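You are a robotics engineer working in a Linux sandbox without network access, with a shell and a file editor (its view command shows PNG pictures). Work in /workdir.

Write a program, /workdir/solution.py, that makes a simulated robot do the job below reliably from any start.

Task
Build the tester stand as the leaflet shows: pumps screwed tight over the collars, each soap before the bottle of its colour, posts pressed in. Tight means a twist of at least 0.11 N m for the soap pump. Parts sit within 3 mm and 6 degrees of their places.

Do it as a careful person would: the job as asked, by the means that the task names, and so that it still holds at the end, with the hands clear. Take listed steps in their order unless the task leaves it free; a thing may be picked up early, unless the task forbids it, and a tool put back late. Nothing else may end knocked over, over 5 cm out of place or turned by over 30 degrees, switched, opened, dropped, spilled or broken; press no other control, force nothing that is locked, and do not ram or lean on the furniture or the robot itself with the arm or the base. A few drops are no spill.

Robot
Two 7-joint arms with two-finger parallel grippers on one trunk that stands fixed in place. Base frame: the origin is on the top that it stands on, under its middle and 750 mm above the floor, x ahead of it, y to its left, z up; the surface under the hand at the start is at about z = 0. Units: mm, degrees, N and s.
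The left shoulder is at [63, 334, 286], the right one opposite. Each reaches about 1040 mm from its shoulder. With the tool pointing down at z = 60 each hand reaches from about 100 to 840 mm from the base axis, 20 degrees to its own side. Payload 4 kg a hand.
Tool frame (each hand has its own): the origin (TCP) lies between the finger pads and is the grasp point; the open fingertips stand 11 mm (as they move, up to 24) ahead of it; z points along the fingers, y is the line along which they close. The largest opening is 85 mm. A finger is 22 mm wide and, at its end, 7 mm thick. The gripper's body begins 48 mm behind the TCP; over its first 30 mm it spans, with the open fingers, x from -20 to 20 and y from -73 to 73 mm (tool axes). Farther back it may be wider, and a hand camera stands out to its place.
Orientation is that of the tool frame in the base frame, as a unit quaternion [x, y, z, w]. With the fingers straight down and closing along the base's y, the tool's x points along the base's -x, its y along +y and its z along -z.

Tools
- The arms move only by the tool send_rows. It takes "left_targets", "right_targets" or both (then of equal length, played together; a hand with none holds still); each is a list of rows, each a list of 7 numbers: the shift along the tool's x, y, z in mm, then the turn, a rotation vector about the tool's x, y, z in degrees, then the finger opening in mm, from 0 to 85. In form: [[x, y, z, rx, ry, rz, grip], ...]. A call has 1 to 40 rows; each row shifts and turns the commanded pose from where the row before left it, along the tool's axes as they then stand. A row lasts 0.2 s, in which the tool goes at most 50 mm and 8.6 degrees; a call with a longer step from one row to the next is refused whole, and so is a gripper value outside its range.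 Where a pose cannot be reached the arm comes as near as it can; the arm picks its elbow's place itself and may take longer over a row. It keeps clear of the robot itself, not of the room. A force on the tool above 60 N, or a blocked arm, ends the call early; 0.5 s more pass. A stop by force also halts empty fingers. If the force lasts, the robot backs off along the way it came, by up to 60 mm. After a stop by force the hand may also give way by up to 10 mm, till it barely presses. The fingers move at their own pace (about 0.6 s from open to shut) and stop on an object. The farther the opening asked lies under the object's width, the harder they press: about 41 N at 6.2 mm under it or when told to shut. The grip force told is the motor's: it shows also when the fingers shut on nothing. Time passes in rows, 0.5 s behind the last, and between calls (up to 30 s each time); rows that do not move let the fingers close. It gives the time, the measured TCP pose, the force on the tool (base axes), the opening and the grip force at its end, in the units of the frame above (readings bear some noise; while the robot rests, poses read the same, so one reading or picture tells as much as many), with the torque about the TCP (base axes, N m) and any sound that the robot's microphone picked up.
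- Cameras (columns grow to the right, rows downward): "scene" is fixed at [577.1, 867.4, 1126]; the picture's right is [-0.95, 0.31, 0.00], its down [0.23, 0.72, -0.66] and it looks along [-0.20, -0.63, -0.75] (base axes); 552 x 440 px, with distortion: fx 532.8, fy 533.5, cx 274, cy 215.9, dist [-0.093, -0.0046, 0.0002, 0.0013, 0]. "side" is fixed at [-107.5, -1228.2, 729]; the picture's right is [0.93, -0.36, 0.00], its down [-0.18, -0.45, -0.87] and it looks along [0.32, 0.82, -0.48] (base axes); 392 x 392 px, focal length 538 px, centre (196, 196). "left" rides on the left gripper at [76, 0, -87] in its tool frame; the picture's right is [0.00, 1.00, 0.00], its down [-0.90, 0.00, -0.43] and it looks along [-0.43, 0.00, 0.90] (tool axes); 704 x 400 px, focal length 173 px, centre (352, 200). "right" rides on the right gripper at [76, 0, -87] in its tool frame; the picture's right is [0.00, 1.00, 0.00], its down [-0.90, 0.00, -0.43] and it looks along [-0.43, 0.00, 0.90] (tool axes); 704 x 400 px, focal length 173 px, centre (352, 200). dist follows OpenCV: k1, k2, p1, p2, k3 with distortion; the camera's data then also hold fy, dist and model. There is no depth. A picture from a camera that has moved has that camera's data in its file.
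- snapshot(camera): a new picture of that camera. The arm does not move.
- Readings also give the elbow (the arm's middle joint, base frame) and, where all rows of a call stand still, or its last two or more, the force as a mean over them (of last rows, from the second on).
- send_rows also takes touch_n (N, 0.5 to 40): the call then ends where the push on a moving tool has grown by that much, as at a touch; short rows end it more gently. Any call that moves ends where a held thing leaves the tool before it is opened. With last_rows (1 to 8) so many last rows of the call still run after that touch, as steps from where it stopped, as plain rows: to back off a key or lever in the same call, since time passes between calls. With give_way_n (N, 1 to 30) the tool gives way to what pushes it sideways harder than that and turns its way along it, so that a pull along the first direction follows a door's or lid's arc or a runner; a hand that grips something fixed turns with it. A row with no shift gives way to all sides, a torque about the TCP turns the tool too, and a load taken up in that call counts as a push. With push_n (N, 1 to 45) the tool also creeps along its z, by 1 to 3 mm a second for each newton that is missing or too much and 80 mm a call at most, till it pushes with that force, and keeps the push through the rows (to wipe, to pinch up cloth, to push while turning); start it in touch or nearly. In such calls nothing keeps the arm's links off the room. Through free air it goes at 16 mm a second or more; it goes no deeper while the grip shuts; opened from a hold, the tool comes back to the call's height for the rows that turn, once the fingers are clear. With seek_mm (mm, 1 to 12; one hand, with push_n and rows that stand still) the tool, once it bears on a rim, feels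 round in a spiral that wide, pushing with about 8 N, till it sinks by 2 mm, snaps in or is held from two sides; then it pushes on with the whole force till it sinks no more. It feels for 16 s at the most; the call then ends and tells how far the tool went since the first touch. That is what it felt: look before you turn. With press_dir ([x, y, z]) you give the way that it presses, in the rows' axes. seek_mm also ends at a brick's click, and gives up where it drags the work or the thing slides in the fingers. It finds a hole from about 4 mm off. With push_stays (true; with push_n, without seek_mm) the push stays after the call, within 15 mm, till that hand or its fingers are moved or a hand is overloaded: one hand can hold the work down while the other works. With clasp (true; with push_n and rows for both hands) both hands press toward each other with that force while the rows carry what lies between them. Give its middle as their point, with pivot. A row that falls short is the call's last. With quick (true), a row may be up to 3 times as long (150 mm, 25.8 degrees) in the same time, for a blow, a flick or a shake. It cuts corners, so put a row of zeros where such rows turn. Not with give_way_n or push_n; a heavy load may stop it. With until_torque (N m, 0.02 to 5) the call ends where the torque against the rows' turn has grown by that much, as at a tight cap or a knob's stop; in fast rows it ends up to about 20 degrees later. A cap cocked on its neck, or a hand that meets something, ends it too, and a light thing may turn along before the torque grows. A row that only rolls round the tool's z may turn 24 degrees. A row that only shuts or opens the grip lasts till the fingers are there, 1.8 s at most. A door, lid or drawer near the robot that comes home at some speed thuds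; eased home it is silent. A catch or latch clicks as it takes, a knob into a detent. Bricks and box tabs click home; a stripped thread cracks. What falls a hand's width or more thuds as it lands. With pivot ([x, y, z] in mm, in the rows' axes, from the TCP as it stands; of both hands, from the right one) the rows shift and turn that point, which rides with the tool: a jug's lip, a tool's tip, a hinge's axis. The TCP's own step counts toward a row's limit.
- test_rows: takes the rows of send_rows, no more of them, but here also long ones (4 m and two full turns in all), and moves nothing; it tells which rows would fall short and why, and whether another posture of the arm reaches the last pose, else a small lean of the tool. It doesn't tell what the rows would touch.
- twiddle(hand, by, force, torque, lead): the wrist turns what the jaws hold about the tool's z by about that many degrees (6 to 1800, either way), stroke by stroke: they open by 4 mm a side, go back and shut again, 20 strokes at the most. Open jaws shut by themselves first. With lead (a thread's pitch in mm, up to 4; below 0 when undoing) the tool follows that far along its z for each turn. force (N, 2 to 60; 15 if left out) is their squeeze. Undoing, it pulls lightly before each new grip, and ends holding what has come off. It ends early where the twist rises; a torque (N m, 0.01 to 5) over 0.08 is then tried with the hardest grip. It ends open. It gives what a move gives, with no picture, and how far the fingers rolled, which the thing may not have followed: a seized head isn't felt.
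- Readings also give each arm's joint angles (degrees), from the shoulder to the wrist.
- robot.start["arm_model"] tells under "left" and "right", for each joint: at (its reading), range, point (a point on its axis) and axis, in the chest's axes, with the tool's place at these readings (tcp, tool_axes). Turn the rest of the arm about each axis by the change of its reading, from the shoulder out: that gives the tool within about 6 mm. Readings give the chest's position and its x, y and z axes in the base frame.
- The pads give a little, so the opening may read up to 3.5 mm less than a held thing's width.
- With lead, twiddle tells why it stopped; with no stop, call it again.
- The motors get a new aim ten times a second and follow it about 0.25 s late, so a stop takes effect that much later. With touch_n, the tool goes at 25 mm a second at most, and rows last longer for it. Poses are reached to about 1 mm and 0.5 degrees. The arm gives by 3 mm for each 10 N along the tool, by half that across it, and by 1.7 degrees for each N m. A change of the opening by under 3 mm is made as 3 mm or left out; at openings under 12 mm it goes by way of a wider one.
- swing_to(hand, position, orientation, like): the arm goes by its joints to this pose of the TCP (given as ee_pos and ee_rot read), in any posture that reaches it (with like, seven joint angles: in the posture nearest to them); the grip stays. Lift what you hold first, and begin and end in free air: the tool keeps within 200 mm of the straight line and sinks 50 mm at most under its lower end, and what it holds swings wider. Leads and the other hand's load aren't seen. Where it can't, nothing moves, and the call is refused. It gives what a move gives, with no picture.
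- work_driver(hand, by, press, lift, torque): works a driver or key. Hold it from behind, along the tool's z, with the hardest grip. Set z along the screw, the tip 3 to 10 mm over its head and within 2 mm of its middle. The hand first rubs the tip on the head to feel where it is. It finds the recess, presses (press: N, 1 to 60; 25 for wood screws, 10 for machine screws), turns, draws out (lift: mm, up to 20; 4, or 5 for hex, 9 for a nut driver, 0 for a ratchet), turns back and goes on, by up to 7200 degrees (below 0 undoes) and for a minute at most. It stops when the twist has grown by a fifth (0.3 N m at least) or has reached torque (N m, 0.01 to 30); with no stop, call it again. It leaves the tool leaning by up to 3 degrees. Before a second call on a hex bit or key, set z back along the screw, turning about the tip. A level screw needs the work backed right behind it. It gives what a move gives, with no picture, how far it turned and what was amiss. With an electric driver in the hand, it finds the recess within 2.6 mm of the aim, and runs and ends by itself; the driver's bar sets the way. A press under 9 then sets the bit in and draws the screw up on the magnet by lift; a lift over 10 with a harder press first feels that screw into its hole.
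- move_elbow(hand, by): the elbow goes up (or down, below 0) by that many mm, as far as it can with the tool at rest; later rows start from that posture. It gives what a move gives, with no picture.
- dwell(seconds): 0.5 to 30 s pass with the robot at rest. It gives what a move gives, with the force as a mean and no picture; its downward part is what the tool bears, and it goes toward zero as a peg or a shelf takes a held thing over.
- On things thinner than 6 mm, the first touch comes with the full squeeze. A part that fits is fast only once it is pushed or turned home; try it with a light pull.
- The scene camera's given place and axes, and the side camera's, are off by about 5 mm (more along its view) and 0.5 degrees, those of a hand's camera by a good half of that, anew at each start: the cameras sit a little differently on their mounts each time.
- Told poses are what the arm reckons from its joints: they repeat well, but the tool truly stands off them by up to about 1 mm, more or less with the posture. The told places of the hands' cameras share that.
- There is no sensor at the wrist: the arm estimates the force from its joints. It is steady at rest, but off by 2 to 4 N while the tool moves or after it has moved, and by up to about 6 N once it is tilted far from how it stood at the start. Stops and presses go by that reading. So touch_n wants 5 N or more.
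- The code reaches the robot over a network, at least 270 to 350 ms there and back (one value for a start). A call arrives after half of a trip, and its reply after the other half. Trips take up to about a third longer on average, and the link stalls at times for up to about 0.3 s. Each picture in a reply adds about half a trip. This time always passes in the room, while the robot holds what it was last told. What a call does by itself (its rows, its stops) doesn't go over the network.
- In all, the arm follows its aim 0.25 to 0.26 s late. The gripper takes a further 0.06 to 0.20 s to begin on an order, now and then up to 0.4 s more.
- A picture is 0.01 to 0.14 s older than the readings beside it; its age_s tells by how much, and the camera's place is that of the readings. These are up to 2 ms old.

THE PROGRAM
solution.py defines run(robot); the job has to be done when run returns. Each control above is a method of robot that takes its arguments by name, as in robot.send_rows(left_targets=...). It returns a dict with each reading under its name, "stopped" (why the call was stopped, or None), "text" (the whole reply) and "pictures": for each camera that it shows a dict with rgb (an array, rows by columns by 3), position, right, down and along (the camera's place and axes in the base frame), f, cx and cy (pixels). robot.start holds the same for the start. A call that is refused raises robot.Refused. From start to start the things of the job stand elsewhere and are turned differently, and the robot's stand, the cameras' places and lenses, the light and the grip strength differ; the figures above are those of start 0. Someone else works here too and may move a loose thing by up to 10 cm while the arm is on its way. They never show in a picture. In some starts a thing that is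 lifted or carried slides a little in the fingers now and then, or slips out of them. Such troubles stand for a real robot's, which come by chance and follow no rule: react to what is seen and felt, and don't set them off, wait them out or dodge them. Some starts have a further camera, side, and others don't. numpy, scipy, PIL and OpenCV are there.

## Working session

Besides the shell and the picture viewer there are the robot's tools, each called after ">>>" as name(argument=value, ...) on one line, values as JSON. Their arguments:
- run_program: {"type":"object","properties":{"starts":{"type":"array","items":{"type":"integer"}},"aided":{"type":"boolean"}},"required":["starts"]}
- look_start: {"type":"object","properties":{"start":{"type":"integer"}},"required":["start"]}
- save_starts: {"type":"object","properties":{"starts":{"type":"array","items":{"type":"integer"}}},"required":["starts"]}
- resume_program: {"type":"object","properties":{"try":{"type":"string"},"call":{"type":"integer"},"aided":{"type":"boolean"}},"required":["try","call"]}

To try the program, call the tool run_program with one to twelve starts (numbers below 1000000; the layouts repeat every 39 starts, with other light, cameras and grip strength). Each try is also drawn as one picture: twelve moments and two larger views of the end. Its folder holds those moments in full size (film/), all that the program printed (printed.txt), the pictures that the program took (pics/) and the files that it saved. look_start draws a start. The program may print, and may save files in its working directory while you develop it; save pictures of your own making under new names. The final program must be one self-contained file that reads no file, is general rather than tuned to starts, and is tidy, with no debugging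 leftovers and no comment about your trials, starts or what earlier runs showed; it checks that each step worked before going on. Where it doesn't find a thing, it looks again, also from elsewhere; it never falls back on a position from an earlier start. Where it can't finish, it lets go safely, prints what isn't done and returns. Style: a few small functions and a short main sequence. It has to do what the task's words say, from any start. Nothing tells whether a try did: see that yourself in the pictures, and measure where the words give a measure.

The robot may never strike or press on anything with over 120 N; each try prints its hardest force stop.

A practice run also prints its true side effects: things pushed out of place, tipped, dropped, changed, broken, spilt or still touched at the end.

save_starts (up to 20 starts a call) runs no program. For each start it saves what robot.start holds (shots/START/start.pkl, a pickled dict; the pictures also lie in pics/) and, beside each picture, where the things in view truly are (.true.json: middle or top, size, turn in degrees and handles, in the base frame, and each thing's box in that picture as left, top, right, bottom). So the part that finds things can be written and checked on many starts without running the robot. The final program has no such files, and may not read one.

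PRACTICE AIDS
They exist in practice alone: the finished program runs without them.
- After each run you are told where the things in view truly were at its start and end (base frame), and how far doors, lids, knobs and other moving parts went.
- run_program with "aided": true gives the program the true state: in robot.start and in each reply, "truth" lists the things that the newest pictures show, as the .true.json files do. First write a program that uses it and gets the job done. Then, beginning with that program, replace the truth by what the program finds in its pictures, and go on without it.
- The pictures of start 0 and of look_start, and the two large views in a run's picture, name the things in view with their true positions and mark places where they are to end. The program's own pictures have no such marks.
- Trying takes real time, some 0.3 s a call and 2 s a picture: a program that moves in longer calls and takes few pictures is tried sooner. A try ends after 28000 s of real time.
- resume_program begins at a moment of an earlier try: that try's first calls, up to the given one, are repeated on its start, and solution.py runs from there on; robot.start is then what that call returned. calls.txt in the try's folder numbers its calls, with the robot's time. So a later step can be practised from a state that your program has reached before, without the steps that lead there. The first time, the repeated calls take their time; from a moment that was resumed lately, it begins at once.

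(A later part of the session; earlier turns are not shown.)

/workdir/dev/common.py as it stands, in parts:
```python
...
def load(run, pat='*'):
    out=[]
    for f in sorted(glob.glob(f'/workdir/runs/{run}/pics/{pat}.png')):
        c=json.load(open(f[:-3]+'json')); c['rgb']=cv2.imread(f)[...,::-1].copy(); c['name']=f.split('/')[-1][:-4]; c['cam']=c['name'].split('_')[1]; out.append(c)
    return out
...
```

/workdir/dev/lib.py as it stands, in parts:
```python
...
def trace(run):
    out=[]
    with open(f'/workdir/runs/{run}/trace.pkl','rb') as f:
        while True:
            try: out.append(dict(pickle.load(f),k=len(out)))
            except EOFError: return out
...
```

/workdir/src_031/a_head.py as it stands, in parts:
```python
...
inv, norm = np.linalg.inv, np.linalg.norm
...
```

>>> run_program(starts=[33,34,35,36,37,38,1,4,5,10,12,0], aided=true)

```text
start 33: the program ran to its end; ended at 1861 s after 577 calls; force stops 0; side effects: none; picture: runs/032_start33/film.png
truly, at the start (base frame, mm): tester stand base middle [250.0, 48.0, 18.0], turned -45.0 degrees; ginger tester bottle middle [695.0, 424.0, 46.0], turned -87.0 degrees; tester collar middle [350.0, 525.0, 5.0], turned -26.0 degrees; soap dish middle [310.0, -186.0, 9.0], turned -96.0 degrees; round ginger soap middle [425.0, -180.0, 11.0], turned 141.0 degrees; lotus tester bottle middle [246.0, 438.0, 46.0], turned -34.0 degrees; tester collar middle [149.0, 293.0, 5.0], turned 139.0 degrees; soap dish middle [188.0, -205.0, 9.0], turned 133.0 degrees; round lotus soap middle [213.0, -315.0, 11.0], turned 145.0 degrees; seaweed tester bottle middle [538.0, 528.0, 46.0], turned -149.0 degrees; tester collar middle [386.0, 273.0, 5.0], turned 49.0 degrees;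 soap dish middle [335.0, -286.0, 9.0], turned -41.0 degrees; round seaweed soap middle [211.0, -458.0, 11.0], turned -6.0 degrees; scent strip holder middle [363.0, -377.0, 37.0], turned -25.0 degrees; hand care sign middle [563.0, -285.0, 36.0], turned -85.0 degrees; soap pump middle [283.0, 480.0, 12.0], turned -118.0 degrees
truly, at the end (base frame, mm): tester stand base middle [250.0, 48.0, 18.0], turned -45.0 degrees; ginger tester bottle middle [189.0, 137.0, 58.0], turned 46.0 degrees; tester collar middle [239.0, 86.0, 87.0], turned -172.0 degrees; soap dish middle [131.0, 80.0, 21.0], turned 46.0 degrees; round ginger soap middle [132.0, 80.0, 28.0], turned -82.0 degrees; lotus tester bottle middle [239.0, 86.0, 58.0], turned -134.0 degrees; tester collar middle [290.0, 34.0, 87.0], turned -131.0 degrees; soap dish middle [181.0, 28.0, 21.0], turned 8.0 degrees; round lotus soap middle [182.0, 31.0, 28.0], turned 37.0 degrees; seaweed tester bottle middle [290.0, 34.0, 58.0], turned -135.0 degrees; tester collar middle [190.0, 138.0, 87.0], turned -179.0 degrees; soap dish middle [232.0, -24.0, 21.0], turned -48.0 degrees; round seaweed soap middle [234.0, -24.0, 28.0], turned -160.0 degrees; scent strip holder middle [342.0, -19.0, 49.0], turned -11.0 degrees; hand care sign middle [307.0, 103.0, 167.0], turned 135.0 degrees; soap pump middle [236.0, 82.0, 76.0], turned -43.0 degrees
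pump at [-34, 19]: the pump is not on its bottle
not done: []
{'t': 1860.5, 'n': 577, 'pics': 154} 226

start 34: the program ran to its end; ended at 1601 s after 513 calls; force stops 0; side effects: none; picture: runs/032_start34/film.png
truly, at the start (base frame, mm): tester stand base middle [400.0, 50.0, 18.0], turned -90.0 degrees; ginger tester bottle middle [157.0, 320.0, 46.0], turned -88.0 degrees; tester collar middle [136.0, 180.0, 5.0], turned 160.0 degrees; soap dish middle [314.0, -179.0, 9.0], turned 163.0 degrees; round ginger soap middle [568.0, -227.0, 11.0], turned -45.0 degrees; lotus tester bottle middle [321.0, 484.0, 46.0], turned -101.0 degrees; tester collar middle [161.0, 423.0, 5.0], turned 38.0 degrees; soap dish middle [251.0, -395.0, 9.0], turned 62.0 degrees; round lotus soap middle [424.0, -344.0, 11.0], turned 71.0 degrees; seaweed tester bottle middle [223.0, -46.0, 46.0], turned -84.0 degrees; tester collar middle [215.0, 130.0, 5.0], turned -58.0 degrees; soap dish middle [210.0, -213.0, 9.0], turned -175.0 degrees; round seaweed soap middle [592.0, -373.0, 11.0], turned 154.0 degrees; scent strip holder middle [439.0, -172.0, 37.0], turned 173.0 degrees; hand care sign middle [502.0, -311.0, 36.0], turned -86.0 degrees; soap pump middle [404.0, 426.0, 9.0], turned 122.0 degrees
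truly, at the end (base frame, mm): tester stand base middle [400.0, 50.0, 18.0], turned -90.0 degrees; ginger tester bottle middle [419.0, 156.0, 58.0], turned -179.0 degrees; tester collar middle [419.0, 85.0, 87.0], turned 160.0 degrees; soap dish middle [338.0, 156.0, 21.0], turned -119.0 degrees; round ginger soap middle [338.0, 156.0, 28.0], turned 65.0 degrees; lotus tester bottle middle [419.0, 84.0, 58.0], turned -88.0 degrees; tester collar middle [418.0, 12.0, 87.0], turned 24.0 degrees; soap dish middle [338.0, 12.0, 21.0], turned -177.0 degrees; round lotus soap middle [339.0, 83.0, 28.0], turned 167.0 degrees; seaweed tester bottle middle [419.0, 12.0, 58.0], turned -89.0 degrees; tester collar middle [419.0, 156.0, 87.0], turned 26.0 degrees; soap dish middle [337.0, 83.0, 21.0], turned 27.0 degrees; round seaweed soap middle [337.0, 10.0, 28.0], turned 95.0 degrees; scent strip holder middle [419.0, -61.0, 49.0], turned 180.0 degrees; hand care sign middle [479.0, 50.0, 167.0], turned 90.0 degrees; soap pump middle [414.0, 84.0, 76.0], turned -92.0 degrees
not done: []
{'t': 1601.3, 'n': 513, 'pics': 130} 184

start 35: the program ran to its end; ended at 1812 s after 573 calls; force stops 0; side effects: none; picture: runs/032_start35/film.png
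truly, at the start (base frame, mm): tester stand base middle [388.0, 134.0, 18.0], turned -86.0 degrees; ginger tester bottle middle [302.0, 562.0, 46.0], turned -55.0 degrees; tester collar middle [201.0, 138.0, 5.0], turned -91.0 degrees; soap dish middle [126.0, 95.0, 9.0], turned -16.0 degrees; round ginger soap middle [372.0, -265.0, 11.0], turned -54.0 degrees; lotus tester bottle middle [344.0, 475.0, 46.0], turned -150.0 degrees; tester collar middle [212.0, 304.0, 5.0], turned -94.0 degrees; soap dish middle [134.0, -164.0, 9.0], turned 172.0 degrees; round lotus soap middle [567.0, -264.0, 11.0], turned -120.0 degrees; seaweed tester bottle middle [378.0, 587.0, 46.0], turned -136.0 degrees; tester collar middle [424.0, 346.0, 5.0], turned -109.0 degrees; soap dish middle [199.0, 9.0, 9.0], turned -76.0 degrees; round seaweed soap middle [350.0, -343.0, 11.0], turned 39.0 degrees; scent strip holder middle [298.0, -164.0, 37.0], turned -65.0 degrees; hand care sign middle [515.0, -170.0, 36.0], turned -90.0 degrees; soap pump middle [527.0, 615.0, 9.0], turned 11.0 degrees
truly, at the end (base frame, mm): tester stand base middle [388.0, 134.0, 18.0], turned -86.0 degrees; ginger tester bottle middle [400.0, 241.0, 58.0], turned -86.0 degrees; tester collar middle [405.0, 168.0, 87.0], turned -21.0 degrees; soap dish middle [319.0, 235.0, 21.0], turned 43.0 degrees; round ginger soap middle [319.0, 235.0, 28.0], turned 0.0 degrees; lotus tester bottle middle [405.0, 169.0, 58.0], turned -176.0 degrees; tester collar middle [409.0, 96.0, 87.0], turned -89.0 degrees; soap dish middle [328.0, 92.0, 21.0], turned -4.0 degrees; round lotus soap middle [323.0, 162.0, 28.0], turned -86.0 degrees; seaweed tester bottle middle [409.0, 97.0, 58.0], turned -175.0 degrees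; tester collar middle [400.0, 240.0, 87.0], turned 7.0 degrees; soap dish middle [323.0, 163.0, 21.0], turned 13.0 degrees; round seaweed soap middle [329.0, 91.0, 28.0], turned 170.0 degrees; scent strip holder middle [414.0, 23.0, 49.0], turned -54.0 degrees; hand care sign middle [467.0, 138.0, 167.0], turned -86.0 degrees; soap pump middle [404.0, 97.0, 76.0], turned -88.0 degrees
not done: []
{'t': 1811.5, 'n': 573, 'pics': 138} 200

start 36: the program ran to its end; ended at 2132 s after 658 calls; force stops 0; side effects: none; picture: runs/032_start36/film.png
truly, at the start (base frame, mm): tester stand base middle [239.0, 143.0, 18.0], turned 10.0 degrees; ginger tester bottle middle [486.0, 228.0, 46.0], turned -109.0 degrees; tester collar middle [204.0, 315.0, 5.0], turned -40.0 degrees; soap dish middle [396.0, -154.0, 9.0], turned -128.0 degrees; round ginger soap middle [295.0, -71.0, 11.0], turned -175.0 degrees; lotus tester bottle middle [349.0, 609.0, 46.0], turned -110.0 degrees; tester collar middle [192.0, 429.0, 5.0], turned 2.0 degrees; soap dish middle [461.0, 78.0, 9.0], turned -66.0 degrees; round lotus soap middle [218.0, -99.0, 11.0], turned -77.0 degrees; seaweed tester bottle middle [348.0, 452.0, 46.0], turned -18.0 degrees; tester collar middle [369.0, 361.0, 5.0], turned 22.0 degrees; soap dish middle [280.0, -215.0, 9.0], turned -66.0 degrees; round seaweed soap middle [699.0, -161.0, 11.0], turned -12.0 degrees; scent strip holder middle [453.0, -2.0, 37.0], turned 7.0 degrees; hand care sign middle [515.0, -174.0, 36.0], turned -89.0 degrees; soap pump middle [148.0, 515.0, 12.0], turned -159.0 degrees
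truly, at the end (base frame, mm): tester stand base middle [239.0, 143.0, 18.0], turned 10.0 degrees; ginger tester bottle middle [131.0, 143.0, 58.0], turned -168.0 degrees; tester collar middle [201.0, 156.0, 87.0], turned 63.0 degrees; soap dish middle [217.0, 75.0, 21.0], turned 112.0 degrees; round ginger soap middle [145.0, 64.0, 28.0], turned 168.0 degrees; lotus tester bottle middle [202.0, 156.0, 58.0], turned 102.0 degrees; tester collar middle [272.0, 168.0, 87.0], turned -111.0 degrees; soap dish middle [145.0, 63.0, 21.0], turned 7.0 degrees; round lotus soap middle [216.0, 75.0, 28.0], turned -76.0 degrees; seaweed tester bottle middle [272.0, 168.0, 58.0], turned -170.0 degrees; tester collar middle [131.0, 143.0, 87.0], turned 2.0 degrees; soap dish middle [287.0, 89.0, 21.0], turned -151.0 degrees; round seaweed soap middle [287.0, 89.0, 28.0], turned -118.0 degrees; scent strip holder middle [346.0, 182.0, 49.0], turned -38.0 degrees; hand care sign middle [225.0, 222.0, 167.0], turned 10.0 degrees; soap pump middle [203.0, 151.0, 76.0], turned 10.0 degrees
yellow bottle at [-106, 19]: the yellow bottle slipped out of the fingers
holder at [112, 19]: the holder does not come up
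not done: []
{'t': 2132.0, 'n': 658, 'pics': 161} 240

start 37: the program ran to its end; ended at 3302 s after 1013 calls; force stops 0; side effects: none; picture: runs/032_start37/film.png
truly, at the start (base frame, mm): tester stand base middle [418.0, 53.0, 18.0], turned -92.0 degrees; ginger tester bottle middle [676.0, 329.0, 46.0], turned -6.0 degrees; tester collar middle [184.0, 300.0, 5.0], turned 84.0 degrees; soap dish middle [375.0, -376.0, 9.0], turned -99.0 degrees; round ginger soap middle [299.0, -422.0, 11.0], turned -88.0 degrees; lotus tester bottle middle [173.0, 193.0, 46.0], turned 98.0 degrees; tester collar middle [274.0, 260.0, 5.0], turned -153.0 degrees; soap dish middle [272.0, -238.0, 9.0], turned 106.0 degrees; round lotus soap middle [202.0, 49.0, 11.0], turned 154.0 degrees; seaweed tester bottle middle [297.0, 524.0, 46.0], turned -164.0 degrees; tester collar middle [389.0, 314.0, 5.0], turned -112.0 degrees; soap dish middle [101.0, -12.0, 9.0], turned -122.0 degrees; round seaweed soap middle [604.0, -224.0, 11.0], turned 134.0 degrees; scent strip holder middle [356.0, -198.0, 37.0], turned 73.0 degrees; hand care sign middle [492.0, -314.0, 36.0], turned -76.0 degrees; soap pump middle [117.0, 335.0, 12.0], turned -145.0 degrees
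truly, at the end (base frame, mm): tester stand base middle [418.0, 53.0, 18.0], turned -92.0 degrees; ginger tester bottle middle [462.0, 131.0, 56.0], turned 172.0 degrees; tester collar middle [436.0, 16.0, 87.0], turned 102.0 degrees; soap dish middle [357.0, 89.0, 21.0], turned 75.0 degrees; round ginger soap middle [360.0, 162.0, 28.0], turned 61.0 degrees; lotus tester bottle middle [438.0, 87.0, 58.0], turned 178.0 degrees; tester collar middle [438.0, 88.0, 87.0], turned -78.0 degrees; soap dish middle [360.0, 162.0, 21.0], turned -145.0 degrees; round lotus soap middle [356.0, 93.0, 28.0], turned 56.0 degrees; seaweed tester bottle middle [436.0, 15.0, 58.0], turned 178.0 degrees; tester collar middle [489.0, 121.0, 57.0], turned 69.0 degrees; soap dish middle [354.0, 17.0, 21.0], turned 145.0 degrees; round seaweed soap middle [355.0, 19.0, 28.0], turned -135.0 degrees; scent strip holder middle [433.0, -58.0, 49.0], turned 106.0 degrees; hand care sign middle [497.0, 54.0, 167.0], turned 88.0 degrees; soap pump middle [110.0, 325.0, 12.0], turned -138.0 degrees
pump at [-106, 19]: the pump is not where it was
pump at [-106, 19]: the pump is not on its bottle
pump at [-106, 19]: the base is not where it was
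pump at [-106, 19]: the base is not where it was
pump at [-106, 19]: the base is not where it was
pump at [-106, 19]: the base is not where it was
pump at [-106, 19]: the pump is not on its bottle
pump at [-34, 19]: the pump is not where it was
pump at [-34, 19]: the pump is not where it was
pump at [-34, 19]: the pump is not where it was
pump at [-34, 19]: the pump is not where it was
pump at [-34, 19]: the pump is not where it was
pump at [-34, 19]: the pump is not where it was
pump at [38, 19]: the pump does not come up
the pump does not come up
pump at [38, 19]: the pump does not come up
the pump does not come up
pump at [38, 19]: the pump is not where it was
yellow soap at [-106, -62]: the fingers did not get hold of the yellow soap
not done: [pump at [-106, 19], pump at [38, 19]]
{'t': 3302.0, 'n': 1013, 'pics': 330} 661

start 38: the program ran to its end; ended at 1924 s after 624 calls; force stops 0; side effects: none; picture: runs/032_start38/film.png
truly, at the start (base frame, mm): tester stand base middle [413.0, 135.0, 18.0], turned -94.0 degrees; ginger tester bottle middle [164.0, 274.0, 46.0], turned 5.0 degrees; tester collar middle [261.0, 249.0, 5.0], turned 164.0 degrees; soap dish middle [374.0, -283.0, 9.0], turned -158.0 degrees; round ginger soap middle [349.0, -189.0, 11.0], turned -12.0 degrees; lotus tester bottle middle [169.0, 468.0, 46.0], turned 161.0 degrees; tester collar middle [268.0, 549.0, 5.0], turned 125.0 degrees; soap dish middle [229.0, -176.0, 9.0], turned 98.0 degrees; round lotus soap middle [289.0, -372.0, 11.0], turned 165.0 degrees; seaweed tester bottle middle [611.0, 445.0, 46.0], turned -86.0 degrees; tester collar middle [253.0, 455.0, 5.0], turned 91.0 degrees; soap dish middle [402.0, -91.0, 9.0], turned 78.0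 degrees; round seaweed soap middle [208.0, 138.0, 11.0], turned 26.0 degrees; scent strip holder middle [252.0, 51.0, 37.0], turned -80.0 degrees; hand care sign middle [530.0, -210.0, 36.0], turned -87.0 degrees; soap pump middle [331.0, 373.0, 12.0], turned -6.0 degrees
truly, at the end (base frame, mm): tester stand base middle [413.0, 135.0, 18.0], turned -94.0 degrees; ginger tester bottle middle [439.0, 239.0, 58.0], turned 177.0 degrees; tester collar middle [433.0, 168.0, 87.0], turned -115.0 degrees; soap dish middle [348.0, 102.0, 21.0], turned -84.0 degrees; round ginger soap middle [359.0, 247.0, 28.0], turned -67.0 degrees; lotus tester bottle middle [434.0, 168.0, 58.0], turned 86.0 degrees; tester collar middle [440.0, 238.0, 87.0], turned 76.0 degrees; soap dish middle [352.0, 174.0, 21.0], turned -54.0 degrees; round lotus soap middle [353.0, 174.0, 28.0], turned -62.0 degrees; seaweed tester bottle middle [429.0, 96.0, 58.0], turned -93.0 degrees; tester collar middle [429.0, 96.0, 87.0], turned 19.0 degrees; soap dish middle [358.0, 246.0, 21.0], turned 138.0 degrees; round seaweed soap middle [347.0, 101.0, 28.0], turned -58.0 degrees; scent strip holder middle [424.0, 23.0, 49.0], turned -90.0 degrees; hand care sign middle [491.0, 126.0, 167.0], turned -94.0 degrees; soap pump middle [429.0, 168.0, 76.0], turned -94.0 degrees
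pump at [-34, 19]: the pump does not go into its place
yellow soap at [-106, -62]: the yellow soap slipped out of the fingers
not done: []
{'t': 1923.7, 'n': 624, 'pics': 159} 213

start 1: the program ran to its end; ended at 1831 s after 570 calls; force stops 0; side effects: none; picture: runs/032_start1/film.png
truly, at the start (base frame, mm): tester stand base middle [350.0, 0.0, 18.0], turned -90.0 degrees; ginger tester bottle middle [557.0, 480.0, 46.0], turned -53.0 degrees; tester collar middle [285.0, 304.0, 5.0], turned 107.0 degrees; soap dish middle [129.0, 69.0, 9.0], turned -65.0 degrees; round ginger soap middle [385.0, -338.0, 11.0], turned -109.0 degrees; lotus tester bottle middle [130.0, 160.0, 46.0], turned 17.0 degrees; tester collar middle [203.0, 154.0, 5.0], turned 106.0 degrees; soap dish middle [312.0, -393.0, 9.0], turned 11.0 degrees; round lotus soap middle [194.0, -365.0, 11.0], turned 32.0 degrees; seaweed tester bottle middle [231.0, 467.0, 46.0], turned 52.0 degrees; tester collar middle [300.0, 370.0, 5.0], turned 126.0 degrees; soap dish middle [109.0, -470.0, 9.0], turned -136.0 degrees; round seaweed soap middle [632.0, -253.0, 11.0], turned -99.0 degrees; scent strip holder middle [238.0, -209.0, 37.0], turned 22.0 degrees; hand care sign middle [465.0, -320.0, 36.0], turned -90.0 degrees; soap pump middle [295.0, 536.0, 17.0], turned 167.0 degrees
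truly, at the end (base frame, mm): tester stand base middle [350.0, 0.0, 18.0], turned -90.0 degrees; ginger tester bottle middle [369.0, 106.0, 58.0], turned 2.0 degrees; tester collar middle [369.0, 34.0, 87.0], turned 56.0 degrees; soap dish middle [286.0, 106.0, 21.0], turned -32.0 degrees; round ginger soap middle [286.0, 106.0, 28.0], turned -96.0 degrees; lotus tester bottle middle [369.0, 34.0, 58.0], turned 92.0 degrees; tester collar middle [370.0, 106.0, 87.0], turned -127.0 degrees; soap dish middle [287.0, 34.0, 21.0], turned 155.0 degrees; round lotus soap middle [288.0, 34.0, 28.0], turned -152.0 degrees; seaweed tester bottle middle [369.0, -38.0, 58.0], turned -88.0 degrees; tester collar middle [368.0, -39.0, 87.0], turned 145.0 degrees; soap dish middle [287.0, -39.0, 21.0], turned 69.0 degrees; round seaweed soap middle [287.0, -38.0, 28.0], turned 138.0 degrees; scent strip holder middle [370.0, -113.0, 49.0], turned -33.0 degrees; hand care sign middle [429.0, 0.0, 167.0], turned -90.0 degrees; soap pump middle [364.0, -38.0, 76.0], turned -87.0 degrees
pump at [-106, 19]: the pump is not on its bottle
holder at [112, 19]: the fingers did not get hold of the holder
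not done: []
{'t': 1830.5, 'n': 570, 'pics': 146} 210

start 4: the program ran to its end; ended at 1937 s after 600 calls; force stops 0; side effects: none; picture: runs/032_start4/film.png
truly, at the start (base frame, mm): tester stand base middle [335.0, 87.0, 18.0], turned -133.0 degrees; ginger tester bottle middle [600.0, 359.0, 46.0], turned 29.0 degrees; tester collar middle [631.0, 443.0, 5.0], turned 13.0 degrees; soap dish middle [-2.0, 206.0, 9.0], turned -55.0 degrees; round ginger soap middle [69.0, 138.0, 11.0], turned -20.0 degrees; lotus tester bottle middle [239.0, 389.0, 46.0], turned 166.0 degrees; tester collar middle [205.0, 306.0, 5.0], turned 77.0 degrees; soap dish middle [-69.0, -198.0, 9.0], turned 12.0 degrees; round lotus soap middle [178.0, -246.0, 11.0], turned 39.0 degrees; seaweed tester bottle middle [447.0, 319.0, 46.0], turned -71.0 degrees; tester collar middle [371.0, 346.0, 5.0], turned -113.0 degrees; soap dish middle [-101.0, 55.0, 9.0], turned -120.0 degrees; round seaweed soap middle [149.0, 193.0, 11.0], turned -93.0 degrees; scent strip holder middle [111.0, -19.0, 37.0], turned -38.0 degrees; hand care sign middle [142.0, -138.0, 36.0], turned -156.0 degrees; soap pump middle [604.0, 161.0, 10.0], turned -67.0 degrees
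truly, at the end (base frame, mm): tester stand base middle [332.0, 88.0, 18.0], turned -133.0 degrees; ginger tester bottle middle [417.0, 154.0, 58.0], turned -41.0 degrees; tester collar middle [418.0, 154.0, 87.0], turned -18.0 degrees; soap dish middle [309.0, 156.0, 21.0], turned 86.0 degrees; round ginger soap middle [358.0, 209.0, 28.0], turned 40.0 degrees; lotus tester bottle middle [369.0, 101.0, 58.0], turned -131.0 degrees; tester collar middle [319.0, 47.0, 87.0], turned 108.0 degrees; soap dish middle [358.0, 209.0, 21.0], turned 105.0 degrees; round lotus soap middle [307.0, 156.0, 28.0], turned -171.0 degrees; seaweed tester bottle middle [320.0, 47.0, 58.0], turned -132.0 degrees; tester collar middle [368.0, 101.0, 87.0], turned -122.0 degrees; soap dish middle [260.0, 103.0, 21.0], turned 101.0 degrees; round seaweed soap middle [260.0, 103.0, 28.0], turned -125.0 degrees; scent strip holder middle [270.0, -6.0, 49.0], turned -7.0 degrees; hand care sign middle [391.0, 35.0, 167.0], turned -132.0 degrees; soap pump middle [605.0, 159.0, 9.0], turned -72.0 degrees
pump at [38, 19]: the fingers did not get hold of the pump
pump at [38, 19]: no hand gets at the pump
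pump at [38, 19]: no hand gets at the pump
pump at [38, 19]: the fingers did not get hold of the pump
pump at [38, 19]: the fingers did not get hold of the pump
pump at [38, 19]: the fingers did not get hold of the pump
pump at [38, 19]: the fingers did not get hold of the pump
pump at [38, 19]: the fingers did not get hold of the pump
pump at [38, 19]: no hand gets at the pump
pink soap at [-34, -62]: the fingers did not get hold of the pink soap
not done: [pump at [38, 19]]
{'t': 1937.2, 'n': 600, 'pics': 155} 412

start 5: the program ran to its end; ended at 1849 s after 562 calls; force stops 0; side effects: none; picture: runs/032_start5/film.png
truly, at the start (base frame, mm): tester stand base middle [350.0, -100.0, 18.0], turned -90.0 degrees; ginger tester bottle middle [151.0, 64.0, 46.0], turned 168.0 degrees; tester collar middle [354.0, 109.0, 5.0], turned 130.0 degrees; soap dish middle [145.0, -242.0, 9.0], turned -70.0 degrees; round ginger soap middle [372.0, -356.0, 11.0], turned -107.0 degrees; lotus tester bottle middle [307.0, 249.0, 46.0], turned -5.0 degrees; tester collar middle [373.0, 313.0, 5.0], turned -117.0 degrees; soap dish middle [293.0, -500.0, 9.0], turned -121.0 degrees; round lotus soap middle [243.0, -332.0, 11.0], turned 114.0 degrees; seaweed tester bottle middle [534.0, 263.0, 46.0], turned 164.0 degrees; tester collar middle [132.0, 148.0, 5.0], turned 60.0 degrees; soap dish middle [209.0, -504.0, 9.0], turned 180.0 degrees; round seaweed soap middle [610.0, -403.0, 11.0], turned 120.0 degrees; scent strip holder middle [181.0, -77.0, 37.0], turned 0.0 degrees; hand care sign middle [465.0, -420.0, 36.0], turned -90.0 degrees; soap pump middle [575.0, 138.0, 10.0], turned 32.0 degrees
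truly, at the end (base frame, mm): tester stand base middle [350.0, -100.0, 18.0], turned -90.0 degrees; ginger tester bottle middle [369.0, 6.0, 58.0], turned -178.0 degrees; tester collar middle [370.0, 5.0, 87.0], turned 131.0 degrees; soap dish middle [288.0, -66.0, 21.0], turned 133.0 degrees; round ginger soap middle [287.0, 6.0, 28.0], turned -93.0 degrees; lotus tester bottle middle [369.0, -66.0, 58.0], turned -89.0 degrees; tester collar middle [369.0, -66.0, 87.0], turned -157.0 degrees; soap dish middle [288.0, 6.0, 21.0], turned 69.0 degrees; round lotus soap middle [289.0, -65.0, 28.0], turned -75.0 degrees; seaweed tester bottle middle [369.0, -138.0, 58.0], turned -179.0 degrees; tester collar middle [369.0, -138.0, 87.0], turned 113.0 degrees; soap dish middle [288.0, -138.0, 21.0], turned 21.0 degrees; round seaweed soap middle [287.0, -137.0, 28.0], turned -171.0 degrees; scent strip holder middle [369.0, -211.0, 49.0], turned 7.0 degrees; hand care sign middle [429.0, -100.0, 167.0], turned -90.0 degrees; soap pump middle [365.0, -138.0, 76.0], turned -87.0 degrees
not done: []
{'t': 1848.5, 'n': 562, 'pics': 133} 196

start 10: the program ran to its end; ended at 1877 s after 595 calls; force stops 0; side effects: none; picture: runs/032_start10/film.png
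truly, at the start (base frame, mm): tester stand base middle [429.0, 79.0, 18.0], turned -90.0 degrees; ginger tester bottle middle [695.0, 553.0, 46.0], turned 135.0 degrees; tester collar middle [215.0, 332.0, 5.0], turned -105.0 degrees; soap dish middle [149.0, -167.0, 9.0], turned -48.0 degrees; round ginger soap middle [369.0, -254.0, 11.0], turned -176.0 degrees; lotus tester bottle middle [183.0, 413.0, 46.0], turned -142.0 degrees; tester collar middle [225.0, 146.0, 5.0], turned -148.0 degrees; soap dish middle [174.0, -25.0, 9.0], turned -98.0 degrees; round lotus soap middle [245.0, -166.0, 11.0], turned -27.0 degrees; seaweed tester bottle middle [182.0, 230.0, 46.0], turned 83.0 degrees; tester collar middle [387.0, 342.0, 5.0], turned 163.0 degrees; soap dish middle [374.0, -334.0, 9.0], turned -4.0 degrees; round seaweed soap middle [404.0, -178.0, 11.0], turned -73.0 degrees; scent strip holder middle [586.0, -158.0, 37.0], turned -96.0 degrees; hand care sign middle [481.0, -221.0, 36.0], turned -88.0 degrees; soap pump middle [192.0, 334.0, 13.0], turned 74.0 degrees
truly, at the end (base frame, mm): tester stand base middle [429.0, 79.0, 18.0], turned -90.0 degrees; ginger tester bottle middle [448.0, 185.0, 58.0], turned 2.0 degrees; tester collar middle [448.0, 41.0, 87.0], turned -40.0 degrees; soap dish middle [365.0, 112.0, 21.0], turned 147.0 degrees; round ginger soap middle [367.0, 185.0, 28.0], turned 178.0 degrees; lotus tester bottle middle [448.0, 113.0, 58.0], turned 91.0 degrees; tester collar middle [446.0, 184.0, 87.0], turned -90.0 degrees; soap dish middle [366.0, 185.0, 21.0], turned -26.0 degrees; round lotus soap middle [367.0, 112.0, 28.0], turned -88.0 degrees; seaweed tester bottle middle [448.0, 41.0, 58.0], turned 92.0 degrees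; tester collar middle [447.0, 111.0, 87.0], turned 91.0 degrees; soap dish middle [366.0, 41.0, 21.0], turned 157.0 degrees; round seaweed soap middle [367.0, 41.0, 28.0], turned -118.0 degrees; scent strip holder middle [449.0, -33.0, 49.0], turned 30.0 degrees; hand care sign middle [508.0, 78.0, 167.0], turned -90.0 degrees; soap pump middle [443.0, 185.0, 76.0], turned -87.0 degrees
teal soap at [38, -62]: the teal soap slipped out of the fingers
not done: []
{'t': 1876.7, 'n': 595, 'pics': 156} 209

start 12: the program ran to its end; ended at 1952 s after 639 calls; force stops 0; side effects: none; picture: runs/032_start12/film.png
truly, at the start (base frame, mm): tester stand base middle [250.0, -31.0, 18.0], turned 76.0 degrees; ginger tester bottle middle [594.0, 488.0, 46.0], turned 18.0 degrees; tester collar middle [236.0, 206.0, 5.0], turned -4.0 degrees; soap dish middle [203.0, -434.0, 9.0], turned 87.0 degrees; round ginger soap middle [449.0, -344.0, 11.0], turned 20.0 degrees; lotus tester bottle middle [429.0, 150.0, 46.0], turned -90.0 degrees; tester collar middle [324.0, 371.0, 5.0], turned -162.0 degrees; soap dish middle [293.0, -315.0, 9.0], turned -120.0 degrees; round lotus soap middle [387.0, -453.0, 11.0], turned -90.0 degrees; seaweed tester bottle middle [408.0, 218.0, 46.0], turned 81.0 degrees; tester collar middle [620.0, 342.0, 5.0], turned 154.0 degrees; soap dish middle [315.0, -509.0, 9.0], turned 102.0 degrees; round seaweed soap middle [403.0, -249.0, 11.0], turned 93.0 degrees; scent strip holder middle [426.0, -152.0, 37.0], turned -11.0 degrees; hand care sign middle [515.0, -320.0, 36.0], turned -90.0 degrees; soap pump middle [462.0, 320.0, 12.0], turned -17.0 degrees
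truly, at the end (base frame, mm): tester stand base middle [250.0, -31.0, 18.0], turned 76.0 degrees; ginger tester bottle middle [206.0, -128.0, 58.0], turned -104.0 degrees; tester collar middle [224.0, -59.0, 87.0], turned 77.0 degrees; soap dish middle [321.0, -10.0, 21.0], turned 143.0 degrees; round ginger soap middle [286.0, -147.0, 28.0], turned 25.0 degrees; lotus tester bottle middle [224.0, -59.0, 58.0], turned -103.0 degrees; tester collar middle [206.0, -129.0, 87.0], turned 123.0 degrees; soap dish middle [303.0, -79.0, 21.0], turned -102.0 degrees; round lotus soap middle [303.0, -80.0, 28.0], turned -82.0 degrees; seaweed tester bottle middle [241.0, 11.0, 58.0], turned 77.0 degrees; tester collar middle [242.0, 11.0, 87.0], turned 14.0 degrees; soap dish middle [285.0, -148.0, 21.0], turned 140.0 degrees; round seaweed soap middle [321.0, -9.0, 28.0], turned 88.0 degrees; scent strip holder middle [260.0, 83.0, 49.0], turned 15.0 degrees; hand care sign middle [174.0, -10.0, 167.0], turned 76.0 degrees; soap pump middle [246.0, 10.0, 76.0], turned 77.0 degrees
collar at [-34, 19]: the fingers did not get hold of the collar
pump at [38, 19]: the pump does not go into its place
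not done: []
{'t': 1952.3, 'n': 639, 'pics': 162} 233

start 0: the program ran to its end; ended at 1925 s after 577 calls; force stops 0; side effects: none; picture: runs/032_start0/film.png
truly, at the start (base frame, mm): tester stand base middle [328.0, -116.0, 18.0], turned 84.0 degrees; ginger tester bottle middle [191.0, 422.0, 46.0], turned 128.0 degrees; tester collar middle [256.0, 334.0, 5.0], turned -77.0 degrees; soap dish middle [154.0, -68.0, 9.0], turned -102.0 degrees; round ginger soap middle [284.0, -424.0, 11.0], turned 176.0 degrees; lotus tester bottle middle [326.0, 163.0, 46.0], turned -105.0 degrees; tester collar middle [149.0, 81.0, 5.0], turned 65.0 degrees; soap dish middle [336.0, -519.0, 9.0], turned -158.0 degrees; round lotus soap middle [536.0, -341.0, 11.0], turned -17.0 degrees; seaweed tester bottle middle [180.0, 147.0, 46.0], turned 87.0 degrees; tester collar middle [60.0, 194.0, 5.0], turned 10.0 degrees; soap dish middle [233.0, -349.0, 9.0], turned -27.0 degrees; round seaweed soap middle [223.0, -513.0, 11.0], turned -66.0 degrees; scent strip holder middle [421.0, -459.0, 37.0], turned 32.0 degrees; hand care sign middle [465.0, -370.0, 36.0], turned -90.0 degrees; soap pump middle [232.0, 266.0, 12.0], turned -37.0 degrees
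truly, at the end (base frame, mm): tester stand base middle [328.0, -116.0, 18.0], turned 84.0 degrees; ginger tester bottle middle [298.0, -220.0, 58.0], turned 175.0 degrees; tester collar middle [313.0, -77.0, 87.0], turned -178.0 degrees; soap dish middle [379.0, -229.0, 21.0], turned -91.0 degrees; round ginger soap middle [377.0, -229.0, 28.0], turned -131.0 degrees; lotus tester bottle middle [305.0, -148.0, 58.0], turned 175.0 degrees; tester collar middle [298.0, -219.0, 87.0], turned 16.0 degrees; soap dish middle [387.0, -157.0, 21.0], turned -48.0 degrees; round lotus soap middle [387.0, -157.0, 28.0], turned 13.0 degrees; seaweed tester bottle middle [313.0, -77.0, 58.0], turned 176.0 degrees; tester collar middle [305.0, -148.0, 87.0], turned 97.0 degrees; soap dish middle [395.0, -86.0, 21.0], turned -148.0 degrees; round seaweed soap middle [394.0, -86.0, 28.0], turned 9.0 degrees; scent strip holder middle [321.0, -2.0, 49.0], turned 62.0 degrees; hand care sign middle [249.0, -109.0, 167.0], turned 84.0 degrees; soap pump middle [310.0, -149.0, 76.0], turned 82.0 degrees
not done: []
{'t': 1924.3, 'n': 577, 'pics': 137} 195
```

```bash
cd /workdir; ls runs/032_start33; python3 - <<'EOF'
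import pickle
f=open('/workdir/runs/032_start33/trace.pkl','rb')
L=[]
try:
    while True: L.append(pickle.load(f))
except EOFError: pass
for t in L[-1]['truth']: print(t)
EOF
```

```text
calls.txt
film
film.png
log.txt
pics
printed.txt
solution.py
trace.pkl
world.pkl
{'name': 'tester stand base', 'centre': [250.0, 48.0, 18.0], 'size': [310.0, 204.0, 36.0], 'yaw': -45.0, 'tilt': 0, 'foot_top_z': [0.0, 36.0]}
{'name': 'ginger tester bottle', 'centre': [189.0, 137.0, 58.0], 'size': [40.0, 40.0, 92.0], 'yaw': 46.0, 'tilt': 0, 'foot_top_z': [12.0, 104.0]}
{'name': 'tester collar', 'centre': [239.0, 86.0, 87.0], 'size': [38.0, 38.0, 10.0], 'yaw': -172.0, 'tilt': 0, 'foot_top_z': [82.0, 92.0]}
{'name': 'soap dish', 'centre': [131.0, 80.0, 21.0], 'size': [56.0, 56.0, 18.0], 'yaw': 46.0, 'tilt': 0, 'foot_top_z': [12.0, 30.0]}
{'name': 'round ginger soap', 'centre': [132.0, 80.0, 28.0], 'size': [39.0, 39.0, 22.0], 'yaw': -82.0, 'tilt': 0, 'foot_top_z': [17.0, 39.0]}
{'name': 'lotus tester bottle', 'centre': [239.0, 86.0, 58.0], 'size': [40.0, 40.0, 92.0], 'yaw': -134.0, 'tilt': 0, 'foot_top_z': [12.0, 104.0]}
{'name': 'tester collar', 'centre': [290.0, 34.0, 87.0], 'size': [38.0, 38.0, 10.0], 'yaw': -131.0, 'tilt': 0, 'foot_top_z': [82.0, 92.0]}
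{'name': 'soap dish', 'centre': [181.0, 28.0, 21.0], 'size': [56.0, 56.0, 18.0], 'yaw': 8.0, 'tilt': 0, 'foot_top_z': [12.0, 30.0]}
{'name': 'round lotus soap', 'centre': [182.0, 31.0, 28.0], 'size': [39.0, 39.0, 22.0], 'yaw': 37.0, 'tilt': 0, 'foot_top_z': [17.0, 39.0]}
{'name': 'seaweed tester bottle', 'centre': [290.0, 34.0, 58.0], 'size': [40.0, 40.0, 92.0], 'yaw': -135.0, 'tilt': 0, 'foot_top_z': [12.0, 104.0]}
{'name': 'tester collar', 'centre': [190.0, 138.0, 87.0], 'size': [38.0, 38.0, 10.0], 'yaw': -179.0, 'tilt': 0, 'foot_top_z': [82.0, 92.0]}
{'name': 'soap dish', 'centre': [232.0, -24.0, 21.0], 'size': [56.0, 56.0, 18.0], 'yaw': -48.0, 'tilt': 0, 'foot_top_z': [12.0, 30.0]}
{'name': 'round seaweed soap', 'centre': [234.0, -24.0, 28.0], 'size': [39.0, 39.0, 22.0], 'yaw': -160.0, 'tilt': 0, 'foot_top_z': [17.0, 39.0]}
{'name': 'scent strip holder', 'centre': [342.0, -19.0, 49.0], 'size': [40.0, 40.0, 74.0], 'yaw': -11.0, 'tilt': 0, 'foot_top_z': [12.0, 86.0]}
{'name': 'hand care sign', 'centre': [307.0, 103.0, 167.0], 'size': [250.0, 3.0, 62.0], 'yaw': 135.0, 'tilt': 0, 'foot_top_z': [136.0, 198.0]}
{'name': 'soap pump', 'centre': [236.0, 82.0, 76.0], 'size': [29.0, 38.0, 112.0], 'yaw': -43.0, 'tilt': 0, 'foot_top_z': [20.0, 132.0]}
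```

```bash
cd /workdir; cat > dev/end.py <<'EOF'
import pickle, sys, numpy as np
def last(run):
    f=open(f'/workdir/runs/{run}/trace.pkl','rb'); L=[]
    try:
        while True: L.append(pickle.load(f))
    except EOFError: pass
    return L[-1]['truth']
lanes=(-106,-34,38)
PL={'bottle':[(x,19) for x in lanes],'collar':[(x,19) for x in lanes],'dish':[(x,-62.6) for x in lanes],'round':[(x,-62.6) for x in lanes],'holder':[(112,19)],'sign':[(0,79)]}
allo={k:[] for k in PL}
for run in sys.argv[1:]:
    T=last(run); b=T[0]; a=np.radians(b['yaw']); R=np.array([[np.cos(a),np.sin(a)],[-np.sin(a),np.cos(a)]])
    out={k:[] for k in PL}
    for t in T[1:]:
        k=next((k for k in PL if k in t['name']),None)
        if k is None: continue
        p=R@(np.array(t['centre'][:2])-b['centre'][:2]); d=min((p-q for q in PL[k]),key=np.linalg.norm)
        out[k].append(d)
        if np.linalg.norm(d)<10: allo[k].append(d)
    print(run, ' '.join(f"{k[:3]} "+','.join(f"{np.linalg.norm(d):.1f}" for d in out[k]) for k in PL))
for k in PL: print(k, np.mean(allo[k],0).round(2), np.std(allo[k],0).round(2))
EOF
python3 dev/end.py $(cd runs; ls -d 031_* 032_*); tail -3 runs/032_start33/calls.txt; tail -3 runs/032_start33/printed.txt
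```

```text
031_start11 bot 0.3,0.5,0.9 col 0.5,0.9,0.9 dis 1.2,1.4,0.1 rou 2.2,1.1,0.1 hol 0.7 sig 0.4
031_start19 bot 0.3,0.8,0.7 col 0.7,0.8,0.7 dis 0.5,1.4,1.1 rou 2.2,1.1,1.4 hol 0.4 sig 1.2
031_start2 bot 0.7,0.4,0.5 col 1.1,0.4,1.0 dis 0.8,1.8,1.3 rou 1.3,0.8,0.8 hol 0.6 sig 1.0
031_start21 bot 1.5,0.5,0.4 col 1.0,0.7,1.4 dis 1.0,0.5,1.6 rou 1.0,1.7,1.2 hol 0.9 sig 1.5
031_start24 bot 0.6,0.2,1.0 col 1.8,1.0,0.1 dis 1.0,0.7,1.5 rou 0.6,0.8,0.6 hol 0.8 sig 0.2
031_start25 bot 0.8,0.4,0.4 col 0.9,0.8,1.9 dis 1.2,1.3,0.8 rou 3.2,2.1,1.7 hol 0.3 sig 0.2
031_start26 bot 0.0,0.0,0.0 col 1.0,0.0,1.0 dis 0.6,1.2,1.1 rou 0.6,0.6,1.6 hol 0.0 sig 0.0
031_start27 bot 0.0,0.0,1.0 col 0.0,1.0,1.0 dis 0.4,1.2,0.6 rou 1.9,0.6,1.9 hol 2.0 sig 2.2
031_start30 bot 0.9,0.7,0.7 col 1.1,0.7,0.5 dis 0.5,0.1,0.2 rou 1.7,0.2,0.9 hol 0.7 sig 1.1
031_start31 bot 0.0,0.0,1.0 col 0.0,1.4,1.0 dis 0.6,1.1,1.2 rou 0.6,1.2,0.6 hol 2.0 sig 2.2
031_start32 bot 0.9,0.4,0.4 col 0.4,1.4,0.8 dis 1.8,1.2,1.4 rou 1.8,1.4,1.4 hol 0.9 sig 0.2
031_start9 bot 1.0,0.4,0.8 col 1.9,0.4,0.8 dis 0.9,0.7,1.2 rou 2.2,0.7,2.1 hol 1.2 sig 0.3
032_start0 bot 0.6,0.6,0.8 col 0.8,0.4,0.6 dis 1.1,0.7,1.5 rou 2.4,0.7,1.3 hol 0.7 sig 1.3
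032_start1 bot 0.0,0.0,0.0 col 0.0,1.0,1.4 dis 1.4,0.4,1.1 rou 1.4,0.6,0.4 hol 1.4 sig 0.0
032_start10 bot 0.0,0.0,0.0 col 0.0,2.2,2.2 dis 1.7,0.4,0.4 rou 0.6,1.2,0.6 hol 1.0 sig 1.0
032_start12 bot 1.3,0.8,0.6 col 0.8,0.3,1.4 dis 1.3,0.5,1.0 rou 2.2,1.0,1.1 hol 1.5 sig 2.0
032_start33 bot 0.8,0.7,0.6 col 0.7,0.6,2.2 dis 1.3,0.7,1.1 rou 1.8,3.2,1.6 hol 1.4 sig 1.4
032_start34 bot 0.0,0.0,0.0 col 1.0,1.0,0.0 dis 0.6,0.6,1.1 rou 0.6,1.9,2.0 hol 1.0 sig 0.0
032_start35 bot 0.4,0.5,0.7 col 1.3,1.5,1.2 dis 0.9,0.3,0.6 rou 0.9,1.6,1.1 hol 1.0 sig 1.5
032_start36 bot 0.4,0.3,1.2 col 1.2,1.2,0.4 dis 0.8,0.5,1.1 rou 1.2,0.6,1.1 hol 0.8 sig 1.2
032_start37 bot 34.6,0.7,0.7 col 1.7,1.7,61.0 dis 0.4,1.2,0.2 rou 1.2,3.9,2.0 hol 1.6 sig 3.8
032_start38 bot 0.5,0.5,0.4 col 1.4,1.6,0.4 dis 0.5,1.2,0.9 rou 2.2,0.7,1.0 hol 1.1 sig 3.6
032_start4 bot 1.9,1.1,0.3 col 1.4,1.0,1.5 dis 0.6,0.9,0.3 rou 0.9,2.4,0.3 hol 1.0 sig 1.5
032_start5 bot 0.0,0.0,0.0 col 1.4,0.0,0.0 dis 0.6,0.6,0.6 rou 0.4,1.9,1.1 hol 1.0 sig 0.0
bottle [-0.09 -0.04] [0.42 0.48]
collar [-0.05 -0.01] [0.78 0.76]
dish [-0.19 -0.09] [0.68 0.67]
round [-0.29  0.38] [1.07 0.95]
holder [-0.18  0.03] [0.66 0.87]
sign [0.03 0.2 ] [1.46 0.5 ]
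575 1851.5 s send_rows
576 1851.9 s snapshot
577 1860.5 s send_rows
pump at [-34, 19]: the pump is not on its bottle
not done: []
{'t': 1860.5, 'n': 577, 'pics': 154} 226
```

```bash
cd /workdir; for r in 032_start37 032_start38 031_start27 031_start31 032_start12; do echo == $r; grep -E "(plan|sits|hold) sign" runs/$r/log.txt | sed -e 's/ c[0-9]* / /' -e 's/ lean 0\.[0-9]\]/]/g' -e 's/  */ /g' | cut -c1-200; done; for r in 032_start37 032_start33 031_start25; do echo == $r; grep -E "(sits|hold) [a-z]* soap" runs/$r/log.txt | sed -e 's/ c[0-9]* / /' -e 's/ lean 0\.[0-9]\]/]/g' -e 's/  */ /g' | cut -c1-200; done
```

```text
== 032_start37
#988 t3244 plan sign [493.7 -312.5 5.0 yaw -75.5] ERR [1.7 1.5 0. ] tilt 0 0.09 right [493.7 -312.5 71.2 yaw -75.5] [500.0 52.9 202.2 yaw 88.2] 3
#994 t3253 plan sign [493.5 -313.0 5.0 yaw -75.5] ERR [1.5 1. 0. ] tilt 0 0.09 right [493.5 -313.0 71.2 yaw -75.5] [500.0 52.9 202.2 yaw 88.2] 3
#1012 t3293 sits sign 0.63 ERR [-0.3 0.1 -1.2] tilt 0 0.39 1.00 1.38 [ 0.2 0.6 -1.2]
== 032_start38
#600 t1859 plan sign [531.3 -210.1 5.0 yaw 93.2] ERR [ 1.3 -0.1 0. ] tilt 0 0.23 left [531.2 -207.6 71.0 yaw -86.8 lean 10.0] [492.9 130.6 202.0 yaw -94.2 lean 10.0] 3
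#604 t1865 plan sign [531.0 -209.9 5.0 yaw 93.2] ERR [1. 0.1 0. ] tilt 0 0.23 left [530.9 -207.5 71.0 yaw -86.8 lean 10.0] [492.9 130.6 202.0 yaw -94.2 lean 10.0] 3
#623 t1917 sits sign 0.73 ERR [1.1 0.3 1.1] tilt 0 0.46 2.85 0.32 [-2.4 1. 1.1]
== 031_start27
#522 t1691 plan sign [442.6 -225.1 5.0 yaw -88.6] ERR [-0.4 -0.1 0. ] tilt 0 0.09 left [442.6 -223.8 71.1 yaw -88.6 lean 5.0] [438.6 84.4 202.1 yaw -89.8 lean 5.0] 3
#528 t1702 plan sign [442.5 -225.0 5.0 yaw -88.6] ERR [-0.5 -0. 0. ] tilt 0 0.09 left [442.5 -223.8 71.1 yaw -88.6 lean 5.0] [438.6 84.4 202.1 yaw -89.8 lean 5.0] 3
#546 t1740 sits sign 0.67 ERR [-0.6 0.3 -0.1] tilt 0 0.39 0.80 0.35 [ 0.6 -0.6 -0.1]
== 031_start31
#515 t1652 plan sign [465.9 -320.5 5.0 yaw -90.1] ERR [ 0.9 -0.5 0. ] tilt 0 0.11 right [465.9 -320.5 71.2 yaw 89.9] [432.5 0.7 202.2 yaw 90.0] 3
#521 t1663 plan sign [465.7 -320.0 5.0 yaw -90.1] ERR [ 0.7 -0. 0. ] tilt 0 0.11 right [465.7 -320.0 71.2 yaw 89.9] [432.5 0.7 202.2 yaw 90.0] 3
#543 t1713 plan sign [465.6 -320.3 5.0 yaw -90.4] ERR [ 0.6 -0.3 0. ] tilt 0 0.12 right [465.6 -321.5 71.1 yaw -90.4 lean 5.0] [432.5 1.9 202.1 yaw 90.0 lean 5.0] 3
#549 t1724 plan sign [465.6 -320.0 5.0 yaw -90.4] ERR [ 0.6 -0. 0. ] tilt 0 0.12 right [465.6 -321.3 71.1 yaw -90.4 lean 5.0] [432.5 1.9 202.1 yaw 90.0 lean 5.0] 3
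#568 t1767 sits sign 0.58 ERR [-0.8 0.8 -3.1] tilt 0 0.33 3.85 1.84 [ 1.6 2. -3.1]
#574 t1776 sits sign 0.68 ERR [-0. 0.5 0.2] tilt 0 0.38 1.72 0.69 [1.7 0.8 0.2]
== 032_start12
#614 t1898 plan sign [514.9 -319.6 5.0 yaw -90.0] ERR [-0.1 0.4 0. ] tilt 0 0.09 right [514.9 -319.6 71.2 yaw -90.0] [174.0 -12.5 202.2 yaw 75.6] 3
#620 t1908 plan sign [514.7 -319.7 5.0 yaw -90.1] ERR [-0.3 0.3 0. ] tilt 0 0.09 right [514.7 -319.7 71.2 yaw -90.1] [174.0 -12.5 202.2 yaw 75.6] 3
#638 t1945 sits sign 0.66 ERR [-0.6 0.6 -3. ] tilt 0 0.25 1.48 2.42 [ 1. 1.4 -3. ]
== 032_start37
#880 t2974 hold yellow soap 0.77 ERR [ 0.2 -0.1 -1.6] tilt 0 [ 0. -0.1 -1.4] 0.01
#882 t2980 hold yellow soap 0.91 ERR [-0.5 0.3 -0.9] tilt 0 [ 0. -0. 0.1] 0.02
#887 t2989 sits yellow soap 0.89 ERR [-1.5 -0.6 -0.2] tilt 0 0.23 0.31 0.14 [-0.2 -0.1 -0.2]
#897 t3018 hold pink soap 0.45 ERR [2.6 0.5 2.4] tilt 0 [ 0. -0. 2.4] 0.00
#899 t3021 hold pink soap 0.41 ERR [2.5 1.2 2.1] tilt 0 [ 0. -0. -0.8] 0.01
#904 t3030 sits pink soap 0.70 ERR [0. 0.2 0.8] tilt 0 0.22 1.87 0.57 [-1.1 -1.1 0.8]
#914 t3061 hold teal soap 0.91 ERR [-0.2 1.2 -1. ] tilt 0 [-0. -0.1 -0.9] -0.01
#916 t3066 hold teal soap 0.77 ERR [-0.1 0.9 -1.1] tilt 1 [ 0. -0. -0.1] -0.01
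#921 t3076 sits teal soap 0.89 ERR [-1.1 3. 0.2] tilt 0 0.24 2.32 0.88 [-2. -0.7 0.2]
== 032_start33
#435 t1488 hold yellow soap 0.88 ERR [-0.3 0.3 0.6] tilt 1 [0. 0.1 0.6] -0.01
#437 t1493 hold yellow soap 0.82 ERR [-0.6 -0.2 0.8] tilt 0 [0. 0.1 0.5] -0.01
#442 t1502 sits yellow soap 0.91 ERR [-0.3 -0.7 -0.4] tilt 0 0.27 0.64 0.14 [ 0.6 0.1 -0.4]
#454 t1549 hold pink soap 0.89 ERR [ 0.1 -0.7 2. ] tilt 1 [-0. 0.1 1.3] -0.00
#456 t1552 hold pink soap 0.96 ERR [ 0.2 -1.5 1.5] tilt 0 [-0. 0.1 1.7] -0.01
#461 t1561 sits pink soap 0.77 ERR [-0.1 0.5 1.4] tilt 0 0.44 2.63 0.33 [-1.7 1.5 1.4]
#472 t1601 hold teal soap 1.00 ERR [-0.9 -0.4 0.1] tilt 0 [0.1 0. 0.9] 0.08
#474 t1605 hold teal soap 0.99 ERR [-1.2 -0.5 0.6] tilt 0 [0. 0. 1.1] -0.01
#479 t1614 sits teal soap 0.88 ERR [-0.7 -0.2 0.9] tilt 0 0.20 1.99 0.34 [ 1.8 -0.3 0.9]
== 031_start25
#443 t1556 hold yellow soap 0.91 ERR [-0.1 -0.4 -0.7] tilt 1 [-0.1 -0. -0.7] 0.02
#445 t1559 hold yellow soap 0.63 ERR [ 0.1 -1.2 -0.3] tilt 1 [-0. -0. -0.5] 0.00
#450 t1569 sits yellow soap 0.86 ERR [ 0.4 -1.3 0.4] tilt 0 0.23 0.64 0.21 [ 0.1 -0.4 0.4]
#460 t1597 hold pink soap 0.87 ERR [ 0.8 -0.9 1.3] tilt 0 [ 0. -0.1 1.5] -0.01
#462 t1603 hold pink soap 0.52 ERR [ 1.4 -0.7 2.4] tilt 0 [ 0. -0. 2.2] -0.01
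#467 t1612 sits pink soap 0.78 ERR [-1.2 0.3 0.4] tilt 0 0.23 1.08 0.18 [-0.8 -0.6 0.4]
#477 t1642 hold teal soap 0.99 ERR [ 0.3 -0.9 1. ] tilt 1 [ 0. -0.1 1. ] -0.00
#479 t1647 hold teal soap 0.76 ERR [ 0.9 -0.8 0.7] tilt 0 [ 0. -0.1 1.3] -0.01
#484 t1656 sits teal soap 0.81 ERR [0.1 0.2 0.2] tilt 0 0.24 1.72 0.25 [-1.3 1. 0.2]
```

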